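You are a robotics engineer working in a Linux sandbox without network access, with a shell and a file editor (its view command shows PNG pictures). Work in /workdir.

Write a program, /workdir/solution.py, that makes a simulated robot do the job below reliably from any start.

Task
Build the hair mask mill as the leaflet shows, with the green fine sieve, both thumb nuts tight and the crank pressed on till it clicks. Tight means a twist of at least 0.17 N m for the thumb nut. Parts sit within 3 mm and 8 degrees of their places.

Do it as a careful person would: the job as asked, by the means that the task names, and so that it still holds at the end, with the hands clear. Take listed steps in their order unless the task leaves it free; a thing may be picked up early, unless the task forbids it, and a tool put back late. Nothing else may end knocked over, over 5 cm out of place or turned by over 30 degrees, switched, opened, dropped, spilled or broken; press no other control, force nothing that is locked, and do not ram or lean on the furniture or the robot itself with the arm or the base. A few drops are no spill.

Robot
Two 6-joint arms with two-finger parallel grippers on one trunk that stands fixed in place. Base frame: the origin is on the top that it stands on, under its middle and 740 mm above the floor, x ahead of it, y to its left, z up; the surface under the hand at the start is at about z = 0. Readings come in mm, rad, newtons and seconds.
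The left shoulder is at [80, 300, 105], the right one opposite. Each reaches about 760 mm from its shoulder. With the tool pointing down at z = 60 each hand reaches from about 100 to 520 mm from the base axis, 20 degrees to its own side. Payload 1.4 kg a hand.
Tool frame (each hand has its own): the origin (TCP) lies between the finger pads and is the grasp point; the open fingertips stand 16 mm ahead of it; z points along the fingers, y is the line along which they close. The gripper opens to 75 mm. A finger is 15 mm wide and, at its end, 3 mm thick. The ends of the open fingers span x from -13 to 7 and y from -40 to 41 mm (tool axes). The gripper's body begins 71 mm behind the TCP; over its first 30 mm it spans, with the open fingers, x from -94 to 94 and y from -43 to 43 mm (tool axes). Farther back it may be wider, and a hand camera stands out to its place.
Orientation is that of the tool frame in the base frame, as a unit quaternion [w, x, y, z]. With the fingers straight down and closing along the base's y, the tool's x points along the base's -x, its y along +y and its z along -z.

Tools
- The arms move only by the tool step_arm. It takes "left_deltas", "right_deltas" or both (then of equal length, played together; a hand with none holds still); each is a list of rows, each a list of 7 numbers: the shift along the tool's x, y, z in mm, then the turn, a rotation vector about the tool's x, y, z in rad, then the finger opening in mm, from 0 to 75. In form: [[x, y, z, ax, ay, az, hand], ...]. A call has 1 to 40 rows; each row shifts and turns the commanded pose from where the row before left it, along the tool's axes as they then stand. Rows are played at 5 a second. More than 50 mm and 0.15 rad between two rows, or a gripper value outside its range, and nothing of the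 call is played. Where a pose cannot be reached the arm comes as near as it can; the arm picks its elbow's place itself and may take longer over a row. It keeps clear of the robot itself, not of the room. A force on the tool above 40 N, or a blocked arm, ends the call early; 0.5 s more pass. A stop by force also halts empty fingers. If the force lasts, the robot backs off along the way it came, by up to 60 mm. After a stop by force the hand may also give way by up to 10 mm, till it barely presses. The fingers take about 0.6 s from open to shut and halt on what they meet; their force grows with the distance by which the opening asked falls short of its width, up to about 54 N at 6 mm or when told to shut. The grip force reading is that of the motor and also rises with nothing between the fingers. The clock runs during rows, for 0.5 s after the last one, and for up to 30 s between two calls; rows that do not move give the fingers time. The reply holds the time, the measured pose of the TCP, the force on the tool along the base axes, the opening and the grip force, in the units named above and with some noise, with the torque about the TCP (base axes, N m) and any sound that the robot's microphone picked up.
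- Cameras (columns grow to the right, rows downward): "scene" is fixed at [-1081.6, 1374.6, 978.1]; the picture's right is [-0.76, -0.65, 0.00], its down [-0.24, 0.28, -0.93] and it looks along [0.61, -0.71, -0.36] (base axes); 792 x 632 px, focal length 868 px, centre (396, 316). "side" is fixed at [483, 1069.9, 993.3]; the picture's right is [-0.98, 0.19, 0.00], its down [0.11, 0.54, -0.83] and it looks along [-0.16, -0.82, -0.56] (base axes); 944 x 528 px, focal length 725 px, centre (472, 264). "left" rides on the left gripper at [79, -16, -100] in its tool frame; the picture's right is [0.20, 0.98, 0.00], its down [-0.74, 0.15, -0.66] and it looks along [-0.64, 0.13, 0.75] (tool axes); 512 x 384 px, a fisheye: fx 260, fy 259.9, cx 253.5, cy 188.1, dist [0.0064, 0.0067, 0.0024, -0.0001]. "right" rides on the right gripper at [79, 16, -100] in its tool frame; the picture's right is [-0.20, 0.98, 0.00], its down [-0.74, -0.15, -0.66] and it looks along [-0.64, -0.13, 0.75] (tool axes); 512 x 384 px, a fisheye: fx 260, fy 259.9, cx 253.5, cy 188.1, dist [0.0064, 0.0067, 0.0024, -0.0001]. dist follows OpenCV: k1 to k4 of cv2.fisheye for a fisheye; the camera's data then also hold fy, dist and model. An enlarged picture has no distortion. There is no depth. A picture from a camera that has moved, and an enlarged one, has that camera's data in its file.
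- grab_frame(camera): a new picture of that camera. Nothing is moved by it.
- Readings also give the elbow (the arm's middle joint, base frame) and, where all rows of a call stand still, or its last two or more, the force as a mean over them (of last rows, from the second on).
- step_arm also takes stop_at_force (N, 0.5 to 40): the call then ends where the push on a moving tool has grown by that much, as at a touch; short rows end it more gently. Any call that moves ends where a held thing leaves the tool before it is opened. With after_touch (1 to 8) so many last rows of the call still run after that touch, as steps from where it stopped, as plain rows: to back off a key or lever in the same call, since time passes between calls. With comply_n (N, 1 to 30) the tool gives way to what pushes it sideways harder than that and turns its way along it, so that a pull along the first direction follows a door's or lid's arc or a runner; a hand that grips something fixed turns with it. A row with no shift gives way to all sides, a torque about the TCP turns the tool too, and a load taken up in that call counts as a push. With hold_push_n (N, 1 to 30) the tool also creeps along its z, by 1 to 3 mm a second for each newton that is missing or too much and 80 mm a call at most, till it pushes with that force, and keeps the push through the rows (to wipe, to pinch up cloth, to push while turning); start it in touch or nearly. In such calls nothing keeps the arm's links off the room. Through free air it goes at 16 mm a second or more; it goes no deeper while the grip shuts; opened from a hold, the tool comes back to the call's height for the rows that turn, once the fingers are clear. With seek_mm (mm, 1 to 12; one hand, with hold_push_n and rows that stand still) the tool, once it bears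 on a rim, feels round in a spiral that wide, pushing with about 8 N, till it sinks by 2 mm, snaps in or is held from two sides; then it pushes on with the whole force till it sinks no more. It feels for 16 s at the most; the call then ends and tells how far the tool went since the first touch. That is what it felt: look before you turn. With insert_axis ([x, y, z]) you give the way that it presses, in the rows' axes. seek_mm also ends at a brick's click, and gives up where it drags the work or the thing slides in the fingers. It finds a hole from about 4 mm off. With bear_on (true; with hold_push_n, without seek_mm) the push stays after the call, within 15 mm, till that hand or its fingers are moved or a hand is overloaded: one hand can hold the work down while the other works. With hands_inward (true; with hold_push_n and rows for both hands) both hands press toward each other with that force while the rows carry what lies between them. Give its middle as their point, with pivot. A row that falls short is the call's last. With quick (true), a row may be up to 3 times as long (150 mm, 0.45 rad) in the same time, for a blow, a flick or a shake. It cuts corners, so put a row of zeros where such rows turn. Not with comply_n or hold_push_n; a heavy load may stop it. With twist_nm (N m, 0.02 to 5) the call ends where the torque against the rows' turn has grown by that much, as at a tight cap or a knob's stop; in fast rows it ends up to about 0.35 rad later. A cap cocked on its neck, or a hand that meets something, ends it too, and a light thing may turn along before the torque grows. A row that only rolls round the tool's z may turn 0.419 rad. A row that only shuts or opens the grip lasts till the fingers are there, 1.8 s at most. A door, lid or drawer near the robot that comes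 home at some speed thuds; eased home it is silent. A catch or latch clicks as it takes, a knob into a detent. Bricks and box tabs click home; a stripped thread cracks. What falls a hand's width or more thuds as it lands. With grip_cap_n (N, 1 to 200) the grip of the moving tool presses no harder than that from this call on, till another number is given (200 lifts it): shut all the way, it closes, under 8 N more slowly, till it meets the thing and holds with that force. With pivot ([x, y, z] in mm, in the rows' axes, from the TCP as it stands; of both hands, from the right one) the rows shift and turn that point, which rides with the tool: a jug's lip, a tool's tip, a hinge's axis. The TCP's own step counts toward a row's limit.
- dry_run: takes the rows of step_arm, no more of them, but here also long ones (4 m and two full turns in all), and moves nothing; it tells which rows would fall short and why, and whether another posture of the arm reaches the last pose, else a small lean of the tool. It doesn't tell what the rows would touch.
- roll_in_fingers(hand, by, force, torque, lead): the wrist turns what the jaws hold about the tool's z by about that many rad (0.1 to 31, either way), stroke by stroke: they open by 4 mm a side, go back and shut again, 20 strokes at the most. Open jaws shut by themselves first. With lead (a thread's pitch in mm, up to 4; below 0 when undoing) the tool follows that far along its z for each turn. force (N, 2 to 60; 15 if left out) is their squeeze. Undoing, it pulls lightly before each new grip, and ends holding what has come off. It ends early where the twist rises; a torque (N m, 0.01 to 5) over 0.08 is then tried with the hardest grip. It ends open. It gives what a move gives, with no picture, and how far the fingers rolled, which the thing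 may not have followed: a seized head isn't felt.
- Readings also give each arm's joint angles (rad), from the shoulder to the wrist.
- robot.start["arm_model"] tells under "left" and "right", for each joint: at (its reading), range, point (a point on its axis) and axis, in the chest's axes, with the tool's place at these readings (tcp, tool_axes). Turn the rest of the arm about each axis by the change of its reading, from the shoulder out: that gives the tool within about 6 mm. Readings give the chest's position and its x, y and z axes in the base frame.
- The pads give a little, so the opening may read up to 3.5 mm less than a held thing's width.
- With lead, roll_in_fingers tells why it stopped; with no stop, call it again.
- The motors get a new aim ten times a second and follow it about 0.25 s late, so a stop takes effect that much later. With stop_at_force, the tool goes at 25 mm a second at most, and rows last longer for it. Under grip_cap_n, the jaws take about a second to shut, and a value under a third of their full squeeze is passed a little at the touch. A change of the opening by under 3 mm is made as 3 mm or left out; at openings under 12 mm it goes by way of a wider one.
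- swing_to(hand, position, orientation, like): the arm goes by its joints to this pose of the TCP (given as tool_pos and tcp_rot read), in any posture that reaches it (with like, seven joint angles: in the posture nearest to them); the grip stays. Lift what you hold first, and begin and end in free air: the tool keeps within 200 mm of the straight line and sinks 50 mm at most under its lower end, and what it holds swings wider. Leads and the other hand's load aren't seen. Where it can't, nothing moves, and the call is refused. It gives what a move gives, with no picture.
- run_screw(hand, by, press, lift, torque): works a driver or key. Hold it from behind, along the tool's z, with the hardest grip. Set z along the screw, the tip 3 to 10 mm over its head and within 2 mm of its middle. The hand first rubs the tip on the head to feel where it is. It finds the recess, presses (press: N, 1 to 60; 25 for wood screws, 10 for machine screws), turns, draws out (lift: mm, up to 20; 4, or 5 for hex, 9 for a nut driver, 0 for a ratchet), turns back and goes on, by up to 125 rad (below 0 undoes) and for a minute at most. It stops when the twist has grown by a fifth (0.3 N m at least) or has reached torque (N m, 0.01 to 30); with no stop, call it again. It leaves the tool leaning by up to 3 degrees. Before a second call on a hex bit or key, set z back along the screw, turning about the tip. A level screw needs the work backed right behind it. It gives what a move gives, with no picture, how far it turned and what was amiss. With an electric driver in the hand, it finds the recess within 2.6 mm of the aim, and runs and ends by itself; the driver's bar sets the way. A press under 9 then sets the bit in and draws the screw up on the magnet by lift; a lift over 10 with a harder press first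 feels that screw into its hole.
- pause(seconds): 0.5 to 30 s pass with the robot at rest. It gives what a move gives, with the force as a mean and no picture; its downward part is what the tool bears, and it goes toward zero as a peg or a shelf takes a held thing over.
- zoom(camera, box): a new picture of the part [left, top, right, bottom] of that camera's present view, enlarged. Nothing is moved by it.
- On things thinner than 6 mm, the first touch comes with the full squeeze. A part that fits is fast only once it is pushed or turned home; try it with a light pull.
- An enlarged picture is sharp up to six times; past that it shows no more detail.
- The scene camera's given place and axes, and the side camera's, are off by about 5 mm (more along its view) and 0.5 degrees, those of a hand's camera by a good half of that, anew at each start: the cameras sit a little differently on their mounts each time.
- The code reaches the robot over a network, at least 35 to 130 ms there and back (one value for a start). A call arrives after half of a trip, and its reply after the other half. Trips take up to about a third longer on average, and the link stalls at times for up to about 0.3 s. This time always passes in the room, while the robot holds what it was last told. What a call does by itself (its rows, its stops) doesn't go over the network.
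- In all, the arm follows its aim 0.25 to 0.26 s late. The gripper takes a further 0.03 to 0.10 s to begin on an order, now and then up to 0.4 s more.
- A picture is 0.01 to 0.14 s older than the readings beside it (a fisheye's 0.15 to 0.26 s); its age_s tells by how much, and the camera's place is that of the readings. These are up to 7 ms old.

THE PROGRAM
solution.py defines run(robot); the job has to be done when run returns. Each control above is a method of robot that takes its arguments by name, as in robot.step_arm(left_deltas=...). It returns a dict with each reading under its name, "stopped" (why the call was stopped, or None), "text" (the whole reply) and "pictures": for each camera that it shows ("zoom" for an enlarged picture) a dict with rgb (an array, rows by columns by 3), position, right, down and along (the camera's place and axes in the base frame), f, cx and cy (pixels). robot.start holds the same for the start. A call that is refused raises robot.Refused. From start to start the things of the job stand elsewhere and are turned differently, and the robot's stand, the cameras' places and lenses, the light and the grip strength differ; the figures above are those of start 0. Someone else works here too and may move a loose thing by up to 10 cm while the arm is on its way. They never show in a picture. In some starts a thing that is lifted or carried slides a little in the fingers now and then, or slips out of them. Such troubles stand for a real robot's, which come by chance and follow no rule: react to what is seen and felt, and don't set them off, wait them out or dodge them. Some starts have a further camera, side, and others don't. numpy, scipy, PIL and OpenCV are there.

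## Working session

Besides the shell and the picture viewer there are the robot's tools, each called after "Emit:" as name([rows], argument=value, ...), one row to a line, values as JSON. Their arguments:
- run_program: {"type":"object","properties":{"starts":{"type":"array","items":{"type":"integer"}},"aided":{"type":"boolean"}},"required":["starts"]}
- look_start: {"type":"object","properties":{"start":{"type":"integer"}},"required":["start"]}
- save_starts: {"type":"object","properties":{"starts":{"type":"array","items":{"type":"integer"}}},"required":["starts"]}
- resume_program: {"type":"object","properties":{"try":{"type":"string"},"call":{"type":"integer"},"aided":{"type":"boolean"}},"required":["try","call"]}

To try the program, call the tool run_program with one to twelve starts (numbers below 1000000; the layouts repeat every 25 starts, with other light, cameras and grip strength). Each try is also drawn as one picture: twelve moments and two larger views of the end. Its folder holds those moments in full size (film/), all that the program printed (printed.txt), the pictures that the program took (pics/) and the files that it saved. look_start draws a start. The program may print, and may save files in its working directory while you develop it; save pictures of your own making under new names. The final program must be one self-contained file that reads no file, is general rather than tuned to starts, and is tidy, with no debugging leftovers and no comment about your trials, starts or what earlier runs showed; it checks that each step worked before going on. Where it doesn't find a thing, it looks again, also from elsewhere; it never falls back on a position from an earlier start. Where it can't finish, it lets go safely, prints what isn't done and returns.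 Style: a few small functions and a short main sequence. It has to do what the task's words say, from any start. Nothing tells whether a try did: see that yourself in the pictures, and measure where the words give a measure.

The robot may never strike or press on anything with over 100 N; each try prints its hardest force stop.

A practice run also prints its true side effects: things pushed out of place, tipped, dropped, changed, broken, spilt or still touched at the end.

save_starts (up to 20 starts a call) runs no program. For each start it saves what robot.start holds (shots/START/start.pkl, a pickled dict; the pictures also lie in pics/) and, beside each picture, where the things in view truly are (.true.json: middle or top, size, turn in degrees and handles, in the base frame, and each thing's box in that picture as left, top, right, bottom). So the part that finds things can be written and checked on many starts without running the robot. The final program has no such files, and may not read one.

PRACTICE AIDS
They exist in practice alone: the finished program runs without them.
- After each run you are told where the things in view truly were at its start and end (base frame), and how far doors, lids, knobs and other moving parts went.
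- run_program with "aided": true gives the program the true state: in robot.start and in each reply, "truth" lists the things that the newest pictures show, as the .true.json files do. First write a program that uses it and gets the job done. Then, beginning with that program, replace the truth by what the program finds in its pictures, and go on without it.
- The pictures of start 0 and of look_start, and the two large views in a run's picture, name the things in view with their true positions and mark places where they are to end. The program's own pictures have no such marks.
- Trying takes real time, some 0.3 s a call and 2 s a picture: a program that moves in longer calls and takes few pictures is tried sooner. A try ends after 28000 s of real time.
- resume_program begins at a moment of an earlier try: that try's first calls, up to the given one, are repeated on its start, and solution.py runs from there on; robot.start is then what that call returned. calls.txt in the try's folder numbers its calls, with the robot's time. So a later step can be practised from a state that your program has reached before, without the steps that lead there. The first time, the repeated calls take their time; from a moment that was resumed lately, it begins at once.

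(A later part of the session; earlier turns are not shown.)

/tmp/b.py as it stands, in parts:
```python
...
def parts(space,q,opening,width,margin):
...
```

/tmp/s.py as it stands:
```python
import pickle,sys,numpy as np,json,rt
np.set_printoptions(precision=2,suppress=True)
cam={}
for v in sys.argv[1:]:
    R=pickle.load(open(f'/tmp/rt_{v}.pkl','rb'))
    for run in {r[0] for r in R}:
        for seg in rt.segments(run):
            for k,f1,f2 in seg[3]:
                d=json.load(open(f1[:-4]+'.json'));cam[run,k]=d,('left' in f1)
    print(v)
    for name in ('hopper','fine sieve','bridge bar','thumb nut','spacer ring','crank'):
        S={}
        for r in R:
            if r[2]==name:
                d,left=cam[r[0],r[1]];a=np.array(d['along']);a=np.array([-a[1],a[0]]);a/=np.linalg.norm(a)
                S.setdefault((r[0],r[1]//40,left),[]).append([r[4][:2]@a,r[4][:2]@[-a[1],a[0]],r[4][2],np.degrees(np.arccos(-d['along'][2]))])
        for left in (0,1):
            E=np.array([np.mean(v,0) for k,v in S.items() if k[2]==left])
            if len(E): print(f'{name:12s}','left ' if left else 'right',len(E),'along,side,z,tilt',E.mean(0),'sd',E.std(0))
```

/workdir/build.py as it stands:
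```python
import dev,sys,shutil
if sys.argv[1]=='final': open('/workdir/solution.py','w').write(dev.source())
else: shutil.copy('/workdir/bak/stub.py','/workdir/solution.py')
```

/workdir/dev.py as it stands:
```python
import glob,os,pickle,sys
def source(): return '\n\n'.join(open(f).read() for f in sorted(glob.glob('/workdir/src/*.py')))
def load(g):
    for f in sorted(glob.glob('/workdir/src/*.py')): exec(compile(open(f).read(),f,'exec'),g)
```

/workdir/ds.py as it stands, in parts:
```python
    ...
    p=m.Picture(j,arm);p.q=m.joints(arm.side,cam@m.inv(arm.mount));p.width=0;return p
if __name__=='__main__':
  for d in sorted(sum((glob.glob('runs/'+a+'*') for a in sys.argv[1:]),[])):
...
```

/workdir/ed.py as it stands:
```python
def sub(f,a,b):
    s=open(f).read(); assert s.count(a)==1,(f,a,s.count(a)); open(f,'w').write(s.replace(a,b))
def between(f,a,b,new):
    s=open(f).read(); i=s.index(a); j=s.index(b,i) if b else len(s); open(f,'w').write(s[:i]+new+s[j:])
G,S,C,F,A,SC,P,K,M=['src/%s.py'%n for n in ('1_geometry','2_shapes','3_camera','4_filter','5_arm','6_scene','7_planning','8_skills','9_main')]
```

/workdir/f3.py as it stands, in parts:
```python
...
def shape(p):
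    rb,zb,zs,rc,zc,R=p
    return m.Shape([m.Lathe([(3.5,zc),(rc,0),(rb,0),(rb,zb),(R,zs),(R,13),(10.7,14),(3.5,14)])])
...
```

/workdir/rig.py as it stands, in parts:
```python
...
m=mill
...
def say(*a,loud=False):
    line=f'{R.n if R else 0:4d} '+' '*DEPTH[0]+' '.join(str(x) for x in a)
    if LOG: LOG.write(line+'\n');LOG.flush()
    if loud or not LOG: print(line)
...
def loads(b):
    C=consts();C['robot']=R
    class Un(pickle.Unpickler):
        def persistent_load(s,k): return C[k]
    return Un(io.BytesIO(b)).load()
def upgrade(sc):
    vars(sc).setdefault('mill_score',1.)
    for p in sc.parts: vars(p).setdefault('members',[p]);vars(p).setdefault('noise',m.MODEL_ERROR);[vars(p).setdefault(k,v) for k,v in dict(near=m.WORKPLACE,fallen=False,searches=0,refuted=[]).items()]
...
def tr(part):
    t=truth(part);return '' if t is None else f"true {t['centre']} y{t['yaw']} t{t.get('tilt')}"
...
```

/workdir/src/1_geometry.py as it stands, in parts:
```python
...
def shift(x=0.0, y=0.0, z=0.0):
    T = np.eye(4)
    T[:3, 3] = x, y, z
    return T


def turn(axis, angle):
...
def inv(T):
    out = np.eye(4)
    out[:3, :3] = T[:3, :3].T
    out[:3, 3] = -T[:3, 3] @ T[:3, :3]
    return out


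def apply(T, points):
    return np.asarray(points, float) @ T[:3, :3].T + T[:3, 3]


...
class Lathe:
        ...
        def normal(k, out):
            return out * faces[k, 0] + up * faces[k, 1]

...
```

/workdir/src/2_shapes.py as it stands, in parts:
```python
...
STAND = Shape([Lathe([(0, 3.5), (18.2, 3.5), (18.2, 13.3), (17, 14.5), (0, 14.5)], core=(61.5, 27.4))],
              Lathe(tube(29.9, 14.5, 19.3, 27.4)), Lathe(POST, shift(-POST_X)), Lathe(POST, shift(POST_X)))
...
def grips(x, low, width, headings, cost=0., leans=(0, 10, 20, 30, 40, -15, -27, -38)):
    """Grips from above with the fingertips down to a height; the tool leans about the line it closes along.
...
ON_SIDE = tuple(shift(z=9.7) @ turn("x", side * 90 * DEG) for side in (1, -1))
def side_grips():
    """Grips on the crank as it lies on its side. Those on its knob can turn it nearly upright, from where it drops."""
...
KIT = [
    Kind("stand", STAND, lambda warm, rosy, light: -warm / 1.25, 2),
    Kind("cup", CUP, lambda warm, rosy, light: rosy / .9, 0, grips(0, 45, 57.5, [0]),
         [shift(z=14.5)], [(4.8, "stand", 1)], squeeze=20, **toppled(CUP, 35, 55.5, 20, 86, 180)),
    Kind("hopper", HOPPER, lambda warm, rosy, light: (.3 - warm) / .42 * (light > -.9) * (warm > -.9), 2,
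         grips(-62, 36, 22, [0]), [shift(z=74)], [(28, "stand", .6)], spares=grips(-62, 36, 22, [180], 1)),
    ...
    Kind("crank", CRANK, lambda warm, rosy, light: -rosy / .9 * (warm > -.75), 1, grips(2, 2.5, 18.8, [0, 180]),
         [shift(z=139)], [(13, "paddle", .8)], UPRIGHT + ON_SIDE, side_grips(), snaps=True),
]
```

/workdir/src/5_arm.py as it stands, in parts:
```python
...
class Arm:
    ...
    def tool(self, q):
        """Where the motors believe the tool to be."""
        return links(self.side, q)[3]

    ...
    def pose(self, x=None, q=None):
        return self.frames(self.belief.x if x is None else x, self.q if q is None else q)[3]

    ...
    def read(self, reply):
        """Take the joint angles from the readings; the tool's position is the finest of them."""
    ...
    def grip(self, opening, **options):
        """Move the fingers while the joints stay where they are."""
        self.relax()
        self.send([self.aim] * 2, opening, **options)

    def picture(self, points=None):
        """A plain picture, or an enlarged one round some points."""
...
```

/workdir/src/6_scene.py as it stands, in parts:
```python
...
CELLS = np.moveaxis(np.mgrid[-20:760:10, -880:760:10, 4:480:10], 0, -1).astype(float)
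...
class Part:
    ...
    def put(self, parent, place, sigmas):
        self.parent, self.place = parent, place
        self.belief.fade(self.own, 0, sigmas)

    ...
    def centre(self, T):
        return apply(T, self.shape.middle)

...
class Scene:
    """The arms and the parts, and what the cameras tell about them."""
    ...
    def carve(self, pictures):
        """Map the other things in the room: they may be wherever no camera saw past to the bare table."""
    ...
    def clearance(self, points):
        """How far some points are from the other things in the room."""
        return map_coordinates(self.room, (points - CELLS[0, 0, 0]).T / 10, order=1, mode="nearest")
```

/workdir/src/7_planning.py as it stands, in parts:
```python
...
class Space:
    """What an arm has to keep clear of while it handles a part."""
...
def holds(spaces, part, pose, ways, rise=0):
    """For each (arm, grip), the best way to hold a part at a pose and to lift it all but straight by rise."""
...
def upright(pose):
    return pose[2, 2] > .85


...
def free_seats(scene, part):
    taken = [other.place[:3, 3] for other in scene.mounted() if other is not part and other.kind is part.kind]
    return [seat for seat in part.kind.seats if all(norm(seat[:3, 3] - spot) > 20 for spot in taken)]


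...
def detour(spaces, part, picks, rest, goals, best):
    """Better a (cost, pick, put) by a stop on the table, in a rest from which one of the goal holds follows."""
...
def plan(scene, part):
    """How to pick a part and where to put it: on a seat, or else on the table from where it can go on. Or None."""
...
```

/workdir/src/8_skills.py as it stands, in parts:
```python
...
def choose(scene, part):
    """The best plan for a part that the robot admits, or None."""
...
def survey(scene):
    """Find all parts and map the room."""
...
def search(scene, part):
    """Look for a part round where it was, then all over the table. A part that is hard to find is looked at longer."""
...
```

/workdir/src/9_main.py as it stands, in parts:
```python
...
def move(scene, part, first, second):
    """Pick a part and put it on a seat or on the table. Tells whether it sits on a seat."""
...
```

View /workdir/pics/a.png

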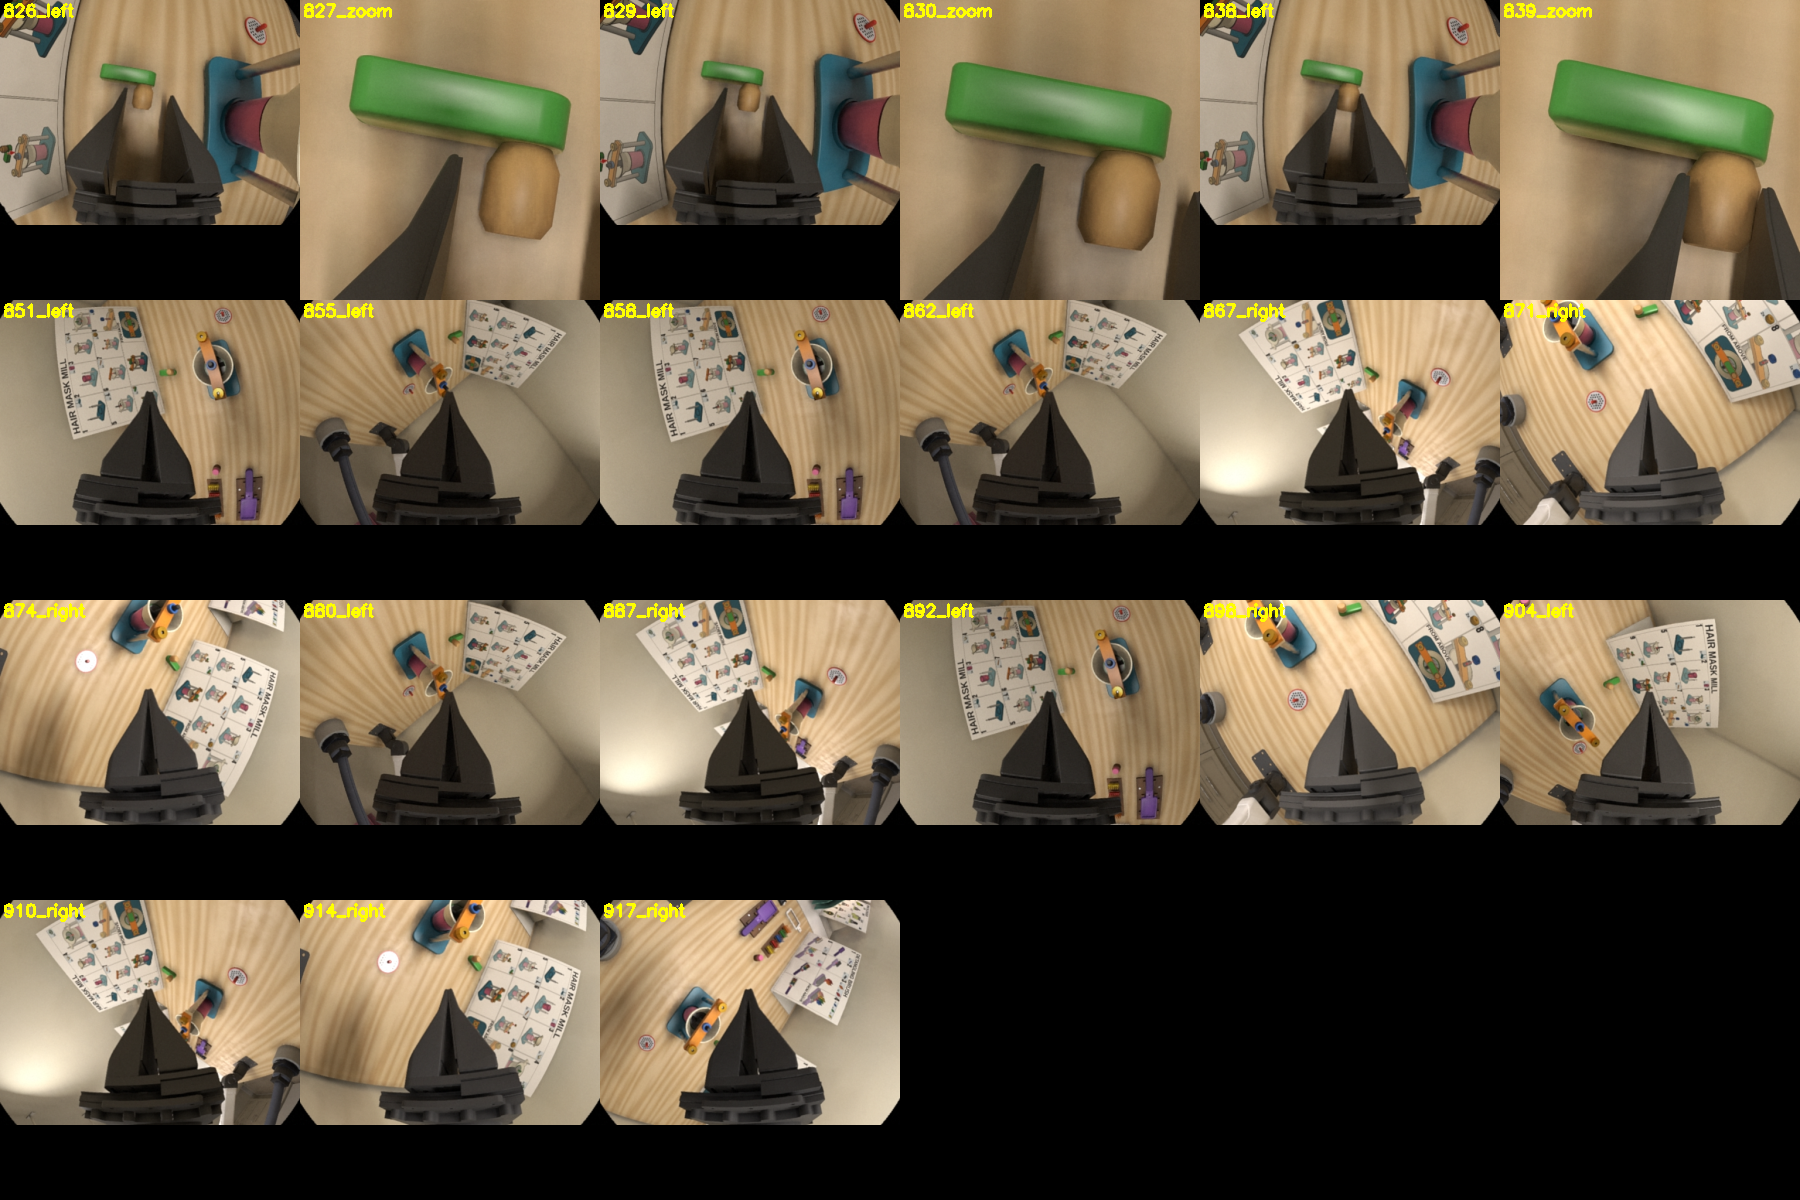

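```bash
cd /workdir && cat > mc.py <<'EOF'
"""mc.py k n parts rests count: how often the planner has no grip for a part that lies near its first place"""
import rig,glob,sys,time,numpy as np,collections
from rig import m
class Fake: n=0;truth=None
rig.R=Fake()
def staged(f,i):
    scene,_=rig.loads(open(f,'rb').read());rig.upgrade(scene)
    for p in scene.parts[1:i]: p.put(scene.stand,m.free_seats(scene,p)[0],m.NUDGED)
    return scene,scene.parts[i]
def place(scene,part,xy,yaw,rest):
    part.put(None,m.shift(*xy)@m.turn('z',yaw)@m.shift(*-m.apply(rest,part.shape.middle)[:2])@rest,m.ON_TABLE)
if __name__=='__main__':
  fs=sorted(glob.glob('runs/049*/ck/*mount1.pkl')+glob.glob('runs/051*/ck/*mount1.pkl'))[int(sys.argv[1])::int(sys.argv[2])]
  N=collections.Counter();B=collections.Counter();T=collections.Counter()
  for f in fs:
    for i in eval(sys.argv[3]):
        scene,part=staged(f,i);part.fallen=True;home=part.centre(part.pose())[:2];rnd=np.random.default_rng(i*1000+int(f[14:17]))
        room0,free0=scene.room,scene.free.copy();sp=m.Space(scene,scene.arms[0],part)
        rests=part.rests[:1] if sys.argv[4]=='up' else part.rests[1:]
        for c in range(int(sys.argv[5]) if rests else 0):
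            scene.room=room0
            for _ in range(200):
                r=rnd.integers(len(rests));place(scene,part,home+rnd.normal(size=2)*40,rnd.uniform(0,6.28),rests[r]);X=m.apply(part.pose(),part.shape.points[::5])
                if sp.tree.query(X)[0].min()>3 and scene.clearance(X).min()>-3 and not m.STAND.holds(m.apply(m.inv(scene.stand.pose()),X)).any(): break
            scene.free=free0.copy();scene.carve([]);t=time.process_time();ok=m.plan(scene,part);N[i]+=1;B[i]+=not ok;T[i]=max(T[i],time.process_time()-t)
            if not ok:
                room=scene.room;scene.room=room*0+99;ok2=m.plan(scene,part);P=part.pose()
                print('NONE',f[5:17],part.kind.name,r,part.centre(P).round(),round(np.degrees(np.arctan2(P[1,0],P[0,0]))),'gap %.0f room %.0f'%(sp.tree.query(X)[0].min(),m.map_coordinates(room0,(X-m.CELLS[0,0,0]).T/10,order=1).min()),'without room:',bool(ok2),flush=True)
  print({m.KIT[i].name+str(i):(B[i],N[i],round(T[i])) for i in N})
EOF
cat > /tmp/t.py <<'EOF'
import mc,glob,time,numpy as np
from rig import m
scene,part=mc.staged(glob.glob('runs/049_start404/ck/*mount1.pkl')[0],9)
print(part.centre(part.pose()),scene.stand.pose()[:3,3])
for x in (475,482,489):
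    mc.place(scene,part,(x-7,-38),166*m.DEG,np.eye(4));scene.carve([]);t=time.time();r=m.plan(scene,part);print(x,r and (r[0].arm.name,r[0].cost,r[1].cost,r[1].pose[:3,3]),time.time()-t)
EOF
./r /tmp/t.py; (timeout 280 ./r mc.py 0 2 "[9]" up 5 > /tmp/f0.txt & timeout 280 ./r mc.py 1 2 "[9]" up 5 > /tmp/f1.txt; wait; cat /tmp/f0.txt /tmp/f1.txt)
```

```text
[444.99 -33.     9.66] [321.52  -3.93   0.05]
475 None 0.07584142684936523
482 None 0.08355450630187988
489 None 0.07483482360839844
NONE 049_start415 crank 0 [409.  46.  22.] 136 gap 28 room 0 without room: False
NONE 051_start615 crank 0 [417.  16.  22.] -148 gap 35 room 0 without room: True
NONE 051_start615 crank 0 [415.  38.  22.] -130 gap 34 room 0 without room: True
{'crank9': (3, 55, 2)}
{'crank9': (0, 55, 1)}
```

```bash
cd /workdir; (timeout 500 ./r mc.py 0 2 "range(1,10)" up 6 > /tmp/f0.txt & timeout 500 ./r mc.py 1 2 "range(1,10)" up 6 > /tmp/f1.txt; wait; cat /tmp/f0.txt /tmp/f1.txt)
```

```text
NONE 049_start401 crank 0 [339. 123.  22.] 128 gap 4 room 0 without room: False
NONE 049_start415 crank 0 [409.  46.  22.] 136 gap 28 room 0 without room: False
NONE 049_start423 bridge bar 0 [450.  65.   5.] -165 gap 4 room 0 without room: True
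```

```bash
cd /workdir && cat > /tmp/e.py <<'EOF'
from ed import *
sub(S,'''UPRIGHT + ON_SIDE, side_grips(), snaps=True),''','''UPRIGHT + ON_SIDE, side_grips(), snaps=True,
         spares=grips(36.2, 20, 20.2, range(0, 360, 30), 3, (0, 15, 30, 42, -15))),''')
EOF
./r /tmp/e.py; ./r /tmp/t.py; (timeout 200 ./r mc.py 0 2 "[9]" up 6 > /tmp/f0.txt & timeout 200 ./r mc.py 1 2 "[9]" up 6 > /tmp/f1.txt; wait; cat /tmp/f0.txt /tmp/f1.txt); (timeout 200 ./r mc.py 0 2 "[9]" side 3 > /tmp/f0.txt & timeout 200 ./r mc.py 1 2 "[9]" side 3 > /tmp/f1.txt; wait; cat /tmp/f0.txt /tmp/f1.txt)
```

```text
[444.99 -33.     9.66] [321.52  -3.93   0.05]
475 ('right', np.float64(4.368438408140229), np.float64(3.555745533564667), array([ 412.25, -225.73,    0.  ])) 3.226534605026245
482 ('right', np.float64(4.08260754859738), np.float64(4.093374687047033), array([202.25,  50.73,   0.  ])) 3.957226037979126
489 ('right', np.float64(4.083083273179359), np.float64(4.095801110512604), array([ 412.25, -260.73,    0.  ])) 3.7173142433166504
{'crank9': (0, 66, 5)}
{'crank9': (0, 66, 3)}
{'crank9': (0, 33, 2)}
{'crank9': (0, 33, 1)}
```

```bash
cd /workdir && (timeout 330 ./r mc.py 0 2 "[1,3,4,6,8]" side 2 > /tmp/f0.txt & timeout 330 ./r mc.py 1 2 "[1,3,4,6,8]" side 2 > /tmp/f1.txt; wait; cat /tmp/f0.txt /tmp/f1.txt)
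```

```text
NONE 049_start415 spacer ring 0 [ 496. -162.   10.] -32 gap 131 room 0 without room: True
NONE 049_start420 paddle 0 [  57. -546.   11.] -58 gap 210 room -0 without room: True
NONE 049_start406 spacer ring 0 [425.   3.  10.] -156 gap 43 room 0 without room: False
{'cup1': (0, 22, 5), 'fine sieve3': (0, 22, 4), 'paddle4': (0, 22, 1), 'thumb nut6': (0, 22, 18), 'spacer ring8': (1, 22, 5)}
```

```bash
cd /workdir && cat bak/stub.py; cat bak/exp_movestand.py | head -40
```

```text
import sys;sys.path.insert(0,'/workdir')
import rig,exp
def run(robot): rig.run(robot,exp.main)
import rig
from rig import m,say
import numpy as np
DEG=np.pi/180
def main(scene,part,*a):
    st=scene.stand
    say('stand before',rig.p6(st.pose()),loud=True)
    st.place=m.shift(*rig.CFG['by'][:2])@m.about(st.place[:3,3],m.turn('z',rig.CFG['by'][2]*DEG))@st.place
    m.mount(scene,part)
    say('stand after',rig.p6(st.pose()),loud=True)
```

```bash
cd /workdir && cp exp.py bak/exp_last.py; cat > exp.py <<'EOF'
import rig,itertools,numpy as np
from rig import m,say
def main(R):
    scene=m.Scene(R);m.survey(scene);part=scene.parts[9];plain=m.plan
    def forced(scene,part):
        if not m.upright(part.pose()): return plain(scene,part)
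        spaces={a:m.Space(scene,a,part) for a in scene.arms}
        ways,spares=(list(itertools.product(scene.arms,g)) for g in (part.kind.grips,part.kind.spares))
        picks=m.holds(spaces,part,part.pose(),spares);puts=m.holds(spaces,part,scene.stand.pose()@part.kind.seats[0],ways,17)
        best=m.detour(spaces,part,picks,np.eye(4),puts,(np.inf,None,None));return best[1] and best[1:]
    m.plan=forced
    for k in range(4):
        if part.place is None: m.search(scene,part)
        h=m.choose(scene,part);m.move(scene,part,*h);scene.shunned.append((h[0].arm,h[0].pose@h[0].grip.tool,8))
        if part.place is not None:
            h[0].arm.picture();P=part.pose();say('moved',h[0].arm.name,'spare' if h[0].grip in part.kind.spares else 'side',h[0].grip.tool[:3,2],'to',m.apply(P,(part.shape.low+part.shape.high)/2).round(),round(np.degrees(np.arctan2(P[1,0],P[0,0]))),rig.tr(part),loud=True)
EOF
echo '{"skip":0,"keep":0,"exp":1}' > cfg.json; ./r build.py stub
```

```text
(no output)
```

Emit:
run_program(starts=[729,715,603], aided=true)

```text
start 729: the program ran to its end; ended at 254 s after 152 calls; force stops 0; side effects: none; picture: runs/054_start729/film.png
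truly, at the start (base frame, mm): catch cup middle [137.0, -25.0, 29.0], turned 90.0 degrees; mill hopper middle [200.0, -249.0, 23.0], turned 175.0 degrees; fine sieve middle [481.0, -329.0, 13.0], turned -45.0 degrees; mill paddle middle [307.0, -424.0, 36.0], turned -5.0 degrees; bridge bar middle [375.0, -185.0, 5.0], turned 92.0 degrees; spacer ring middle [310.0, -225.0, 5.0], turned -51.0 degrees; thumb nut middle [354.0, 158.0, 7.0], turned -100.0 degrees; thumb nut middle [225.0, 125.0, 7.0], turned -52.0 degrees; crank middle [468.0, -36.0, 10.0], turned 173.0 degrees; thumb screw middle [396.0, 298.0, 16.0], turned -90.0 degrees; yellow comb row middle [411.0, 361.0, 21.0], turned -90.0 degrees; red comb row middle [411.0, 397.0, 21.0], turned -90.0 degrees; blue comb row middle [411.0, 433.0, 21.0], turned -90.0 degrees; brush back middle [291.0, 412.0, 16.0], turned -90.0 degrees; green comb row middle [411.0, 469.0, 21.0], turned -90.0 degrees; coarse sieve middle [266.0, -152.0, 13.0], turned -90.0 degrees
truly, at the end (base frame, mm): catch cup middle [137.0, -25.0, 29.0], turned 90.0 degrees; mill hopper middle [200.0, -249.0, 23.0], turned 175.0 degrees; fine sieve middle [481.0, -329.0, 13.0], turned -45.0 degrees; mill paddle middle [307.0, -424.0, 36.0], turned -5.0 degrees; bridge bar middle [375.0, -185.0, 5.0], turned 92.0 degrees; spacer ring middle [310.0, -225.0, 5.0], turned -51.0 degrees; thumb nut middle [354.0, 158.0, 7.0], turned -100.0 degrees; thumb nut middle [225.0, 125.0, 7.0], turned -52.0 degrees; crank middle [219.0, 48.0, 19.0], turned -90.0 degrees; mill stand middle [331.0, -2.0, 70.0], turned -90.0 degrees; coarse sieve middle [266.0, -152.0, 13.0], turned -90.0 degrees; thumb screw middle [396.0, 298.0, 16.0], turned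 -90.0 degrees; brush back middle [291.0, 412.0, 16.0], turned -90.0 degrees; yellow comb row middle [411.0, 361.0, 21.0], turned -90.0 degrees; red comb row middle [411.0, 397.0, 21.0], turned -90.0 degrees; blue comb row middle [411.0, 433.0, 21.0], turned -90.0 degrees
  73 moved left side [ 0.   -0.74 -0.67] to [441. 139.  19.] 0 true [451.0, 143.0, 19.0] y4.0 t0
 100 moved left spare [ 0.  0. -1.] to [210.  48.  19.] -90 true [220.0, 48.0, 19.0] y-90.0 t0
 125 moved left spare [ 0.  0. -1.] to [209.  49.  19.] -90 true [219.0, 50.0, 19.0] y-90.0 t0
 152 moved right spare [-0.  0. -1.] to [209.  45.  19.] -90 true [219.0, 48.0, 19.0] y-90.0 t0
 152 calls 152 pics 52 t 253 wall 264 cpu 48

start 715: the program ran to its end; ended at 270 s after 165 calls; force stops 0; side effects: none; picture: runs/054_start715/film.png
truly, at the start (base frame, mm): catch cup middle [435.0, 270.0, 29.0], turned -167.0 degrees; mill hopper middle [264.0, -242.0, 23.0], turned 1.0 degrees; fine sieve middle [129.0, -112.0, 13.0], turned 79.0 degrees; mill paddle middle [456.0, -244.0, 36.0], turned 146.0 degrees; bridge bar middle [200.0, 196.0, 5.0], turned 3.0 degrees; spacer ring middle [485.0, -107.0, 5.0], turned -95.0 degrees; thumb nut middle [230.0, -36.0, 7.0], turned 79.0 degrees; thumb nut middle [426.0, 137.0, 7.0], turned 154.0 degrees; crank middle [427.0, -10.0, 10.0], turned -51.0 degrees; thumb screw middle [396.0, 348.0, 16.0], turned -90.0 degrees; yellow comb row middle [411.0, 411.0, 21.0], turned -90.0 degrees; red comb row middle [411.0, 447.0, 21.0], turned -90.0 degrees; blue comb row middle [411.0, 483.0, 21.0], turned -90.0 degrees; brush back middle [291.0, 462.0, 16.0], turned -90.0 degrees; green comb row middle [411.0, 519.0, 21.0], turned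 -90.0 degrees; coarse sieve middle [266.0, -102.0, 13.0], turned -90.0 degrees
truly, at the end (base frame, mm): catch cup middle [435.0, 270.0, 29.0], turned -167.0 degrees; mill hopper middle [264.0, -242.0, 23.0], turned 1.0 degrees; fine sieve middle [129.0, -112.0, 13.0], turned 79.0 degrees; mill paddle middle [456.0, -244.0, 36.0], turned 146.0 degrees; bridge bar middle [200.0, 196.0, 5.0], turned 3.0 degrees; spacer ring middle [485.0, -107.0, 5.0], turned -95.0 degrees; thumb nut middle [230.0, -36.0, 7.0], turned 79.0 degrees; thumb nut middle [426.0, 137.0, 7.0], turned 154.0 degrees; crank middle [348.0, 213.0, 19.0], turned -31.0 degrees; thumb screw middle [396.0, 348.0, 16.0], turned -90.0 degrees; mill stand middle [331.0, 48.0, 70.0], turned -90.0 degrees; yellow comb row middle [411.0, 411.0, 21.0], turned -90.0 degrees; red comb row middle [411.0, 447.0, 21.0], turned -90.0 degrees; brush back middle [291.0, 462.0, 16.0], turned -90.0 degrees; blue comb row middle [411.0, 483.0, 21.0], turned -90.0 degrees; green comb row middle [411.0, 519.0, 21.0], turned -90.0 degrees
  71 moved left side [ 0.   -0.83 -0.56] to [162.  76.  19.] -30 true [171.0, 74.0, 19.0] y-30.0 t0
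  98 moved left spare [ 0. -0. -1.] to [168.  47.  19.] -60 true [178.0, 46.0, 19.0] y-60.0 t0
 136 moved right spare [-0.  0. -1.] to [142.  10.  19.] -90 true [150.0, 13.0, 19.0] y-91.0 t0
 165 moved left spare [ 0.  0. -1.] to [337. 216.  19.] -30 true [348.0, 213.0, 19.0] y-31.0 t0
 165 calls 165 pics 52 t 270 wall 283 cpu 55

start 603: the program ran to its end; ended at 239 s after 148 calls; force stops 0; side effects: none; picture: runs/054_start603/film.png
truly, at the start (base frame, mm): catch cup middle [125.0, -530.0, 29.0], turned 61.0 degrees; mill hopper middle [376.0, -555.0, 23.0], turned 88.0 degrees; fine sieve middle [120.0, -634.0, 13.0], turned -141.0 degrees; mill paddle middle [205.0, -341.0, 36.0], turned -87.0 degrees; bridge bar middle [471.0, -493.0, 5.0], turned 103.0 degrees; spacer ring middle [272.0, -549.0, 5.0], turned 75.0 degrees; thumb nut middle [326.0, -120.0, 7.0], turned -152.0 degrees; thumb nut middle [191.0, -248.0, 7.0], turned -158.0 degrees; crank middle [431.0, -156.0, 10.0], turned -138.0 degrees; brush frame middle [423.0, 303.0, 4.0], turned 2.0 degrees; mill stand middle [331.0, -302.0, 70.0], turned -90.0 degrees; brush cushion middle [283.0, 303.0, 6.0], turned -5.0 degrees; green comb row middle [411.0, 169.0, 21.0], turned -90.0 degrees; blue comb row middle [411.0, 133.0, 21.0], turned -90.0 degrees; red comb row middle [411.0, 97.0, 21.0], turned -90.0 degrees; brush back middle [291.0, 112.0, 16.0], turned -90.0 degrees
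truly, at the end (base frame, mm): catch cup middle [125.0, -530.0, 29.0], turned 61.0 degrees; mill hopper middle [376.0, -555.0, 23.0], turned 88.0 degrees; fine sieve middle [120.0, -634.0, 13.0], turned -141.0 degrees; mill paddle middle [205.0, -341.0, 36.0], turned -87.0 degrees; bridge bar middle [471.0, -493.0, 5.0], turned 103.0 degrees; spacer ring middle [272.0, -549.0, 5.0], turned 75.0 degrees; thumb nut middle [326.0, -120.0, 7.0], turned -152.0 degrees; thumb nut middle [191.0, -248.0, 7.0], turned -158.0 degrees; crank middle [247.0, -133.0, 19.0], turned -150.0 degrees; mill stand middle [331.0, -302.0, 70.0], turned -90.0 degrees; thumb screw middle [396.0, -2.0, 16.0], turned -90.0 degrees; yellow comb row middle [411.0, 61.0, 21.0], turned -90.0 degrees; brush back middle [291.0, 112.0, 16.0], turned -90.0 degrees; red comb row middle [411.0, 97.0, 21.0], turned -90.0 degrees; coarse sieve middle [266.0, -452.0, 13.0], turned -90.0 degrees; blue comb row middle [411.0, 133.0, 21.0], turned -90.0 degrees
  71 moved right side [ 0.   -0.9  -0.44] to [ 455. -152.   19.] 90 true [443.0, -152.0, 19.0] y94.0 t0
  97 moved right spare [-0. -0. -1.] to [ 432. -148.   19.] 150 true [424.0, -149.0, 19.0] y150.0 t0
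 123 moved right spare [-0. -0. -1.] to [ 221. -101.   19.] -150 true [213.0, -98.0, 19.0] y-151.0 t0
 148 moved right spare [-0. -0. -1.] to [ 255. -135.   19.] -150 true [247.0, -133.0, 19.0] y-150.0 t0
 148 calls 148 pics 52 t 239 wall 242 cpu 40
```

```bash
cd /workdir && ./r build.py final && python3 -c "import ast;ast.parse(open('solution.py').read())" && mkdir -p bak/c18 && cp src/*.py bak/c18/ && cp solution.py bak/sol_d.py && diff bak/sol_c.py solution.py; grep -n "open(\|import \|print(" solution.py
```

```text
343c343,344
<          [shift(z=139)], [(13, "paddle", .8)], UPRIGHT + ON_SIDE, side_grips(), snaps=True),
---
>          [shift(z=139)], [(13, "paddle", .8)], UPRIGHT + ON_SIDE, side_grips(), snaps=True,
>          spares=grips(36.2, 20, 20.2, range(0, 360, 30), 3, (0, 15, 30, 42, -15))),
5:import contextlib
6:import copy
7:import functools
8:import itertools
9:from dataclasses import dataclass, replace
11:import cv2
12:import numpy as np
13:from scipy.linalg import block_diag
14:from scipy.ndimage import binary_erosion, distance_transform_edt, label, map_coordinates
15:from scipy.spatial import ConvexHull, cKDTree
16:from scipy.spatial.transform import Rotation
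1631:                print(f"The {part.kind.name} has clicked, but was not seen to sit straight.")
1702:            print(f"Trying again: {trouble}.")
1744:        print(f"Trying again: {trouble}.")
1801:        print(f"Stopped: {trouble}.")
1805:    print(f"Not done: {', '.join(part.kind.name for part in todo)}." if todo else "The mill is built.")
```

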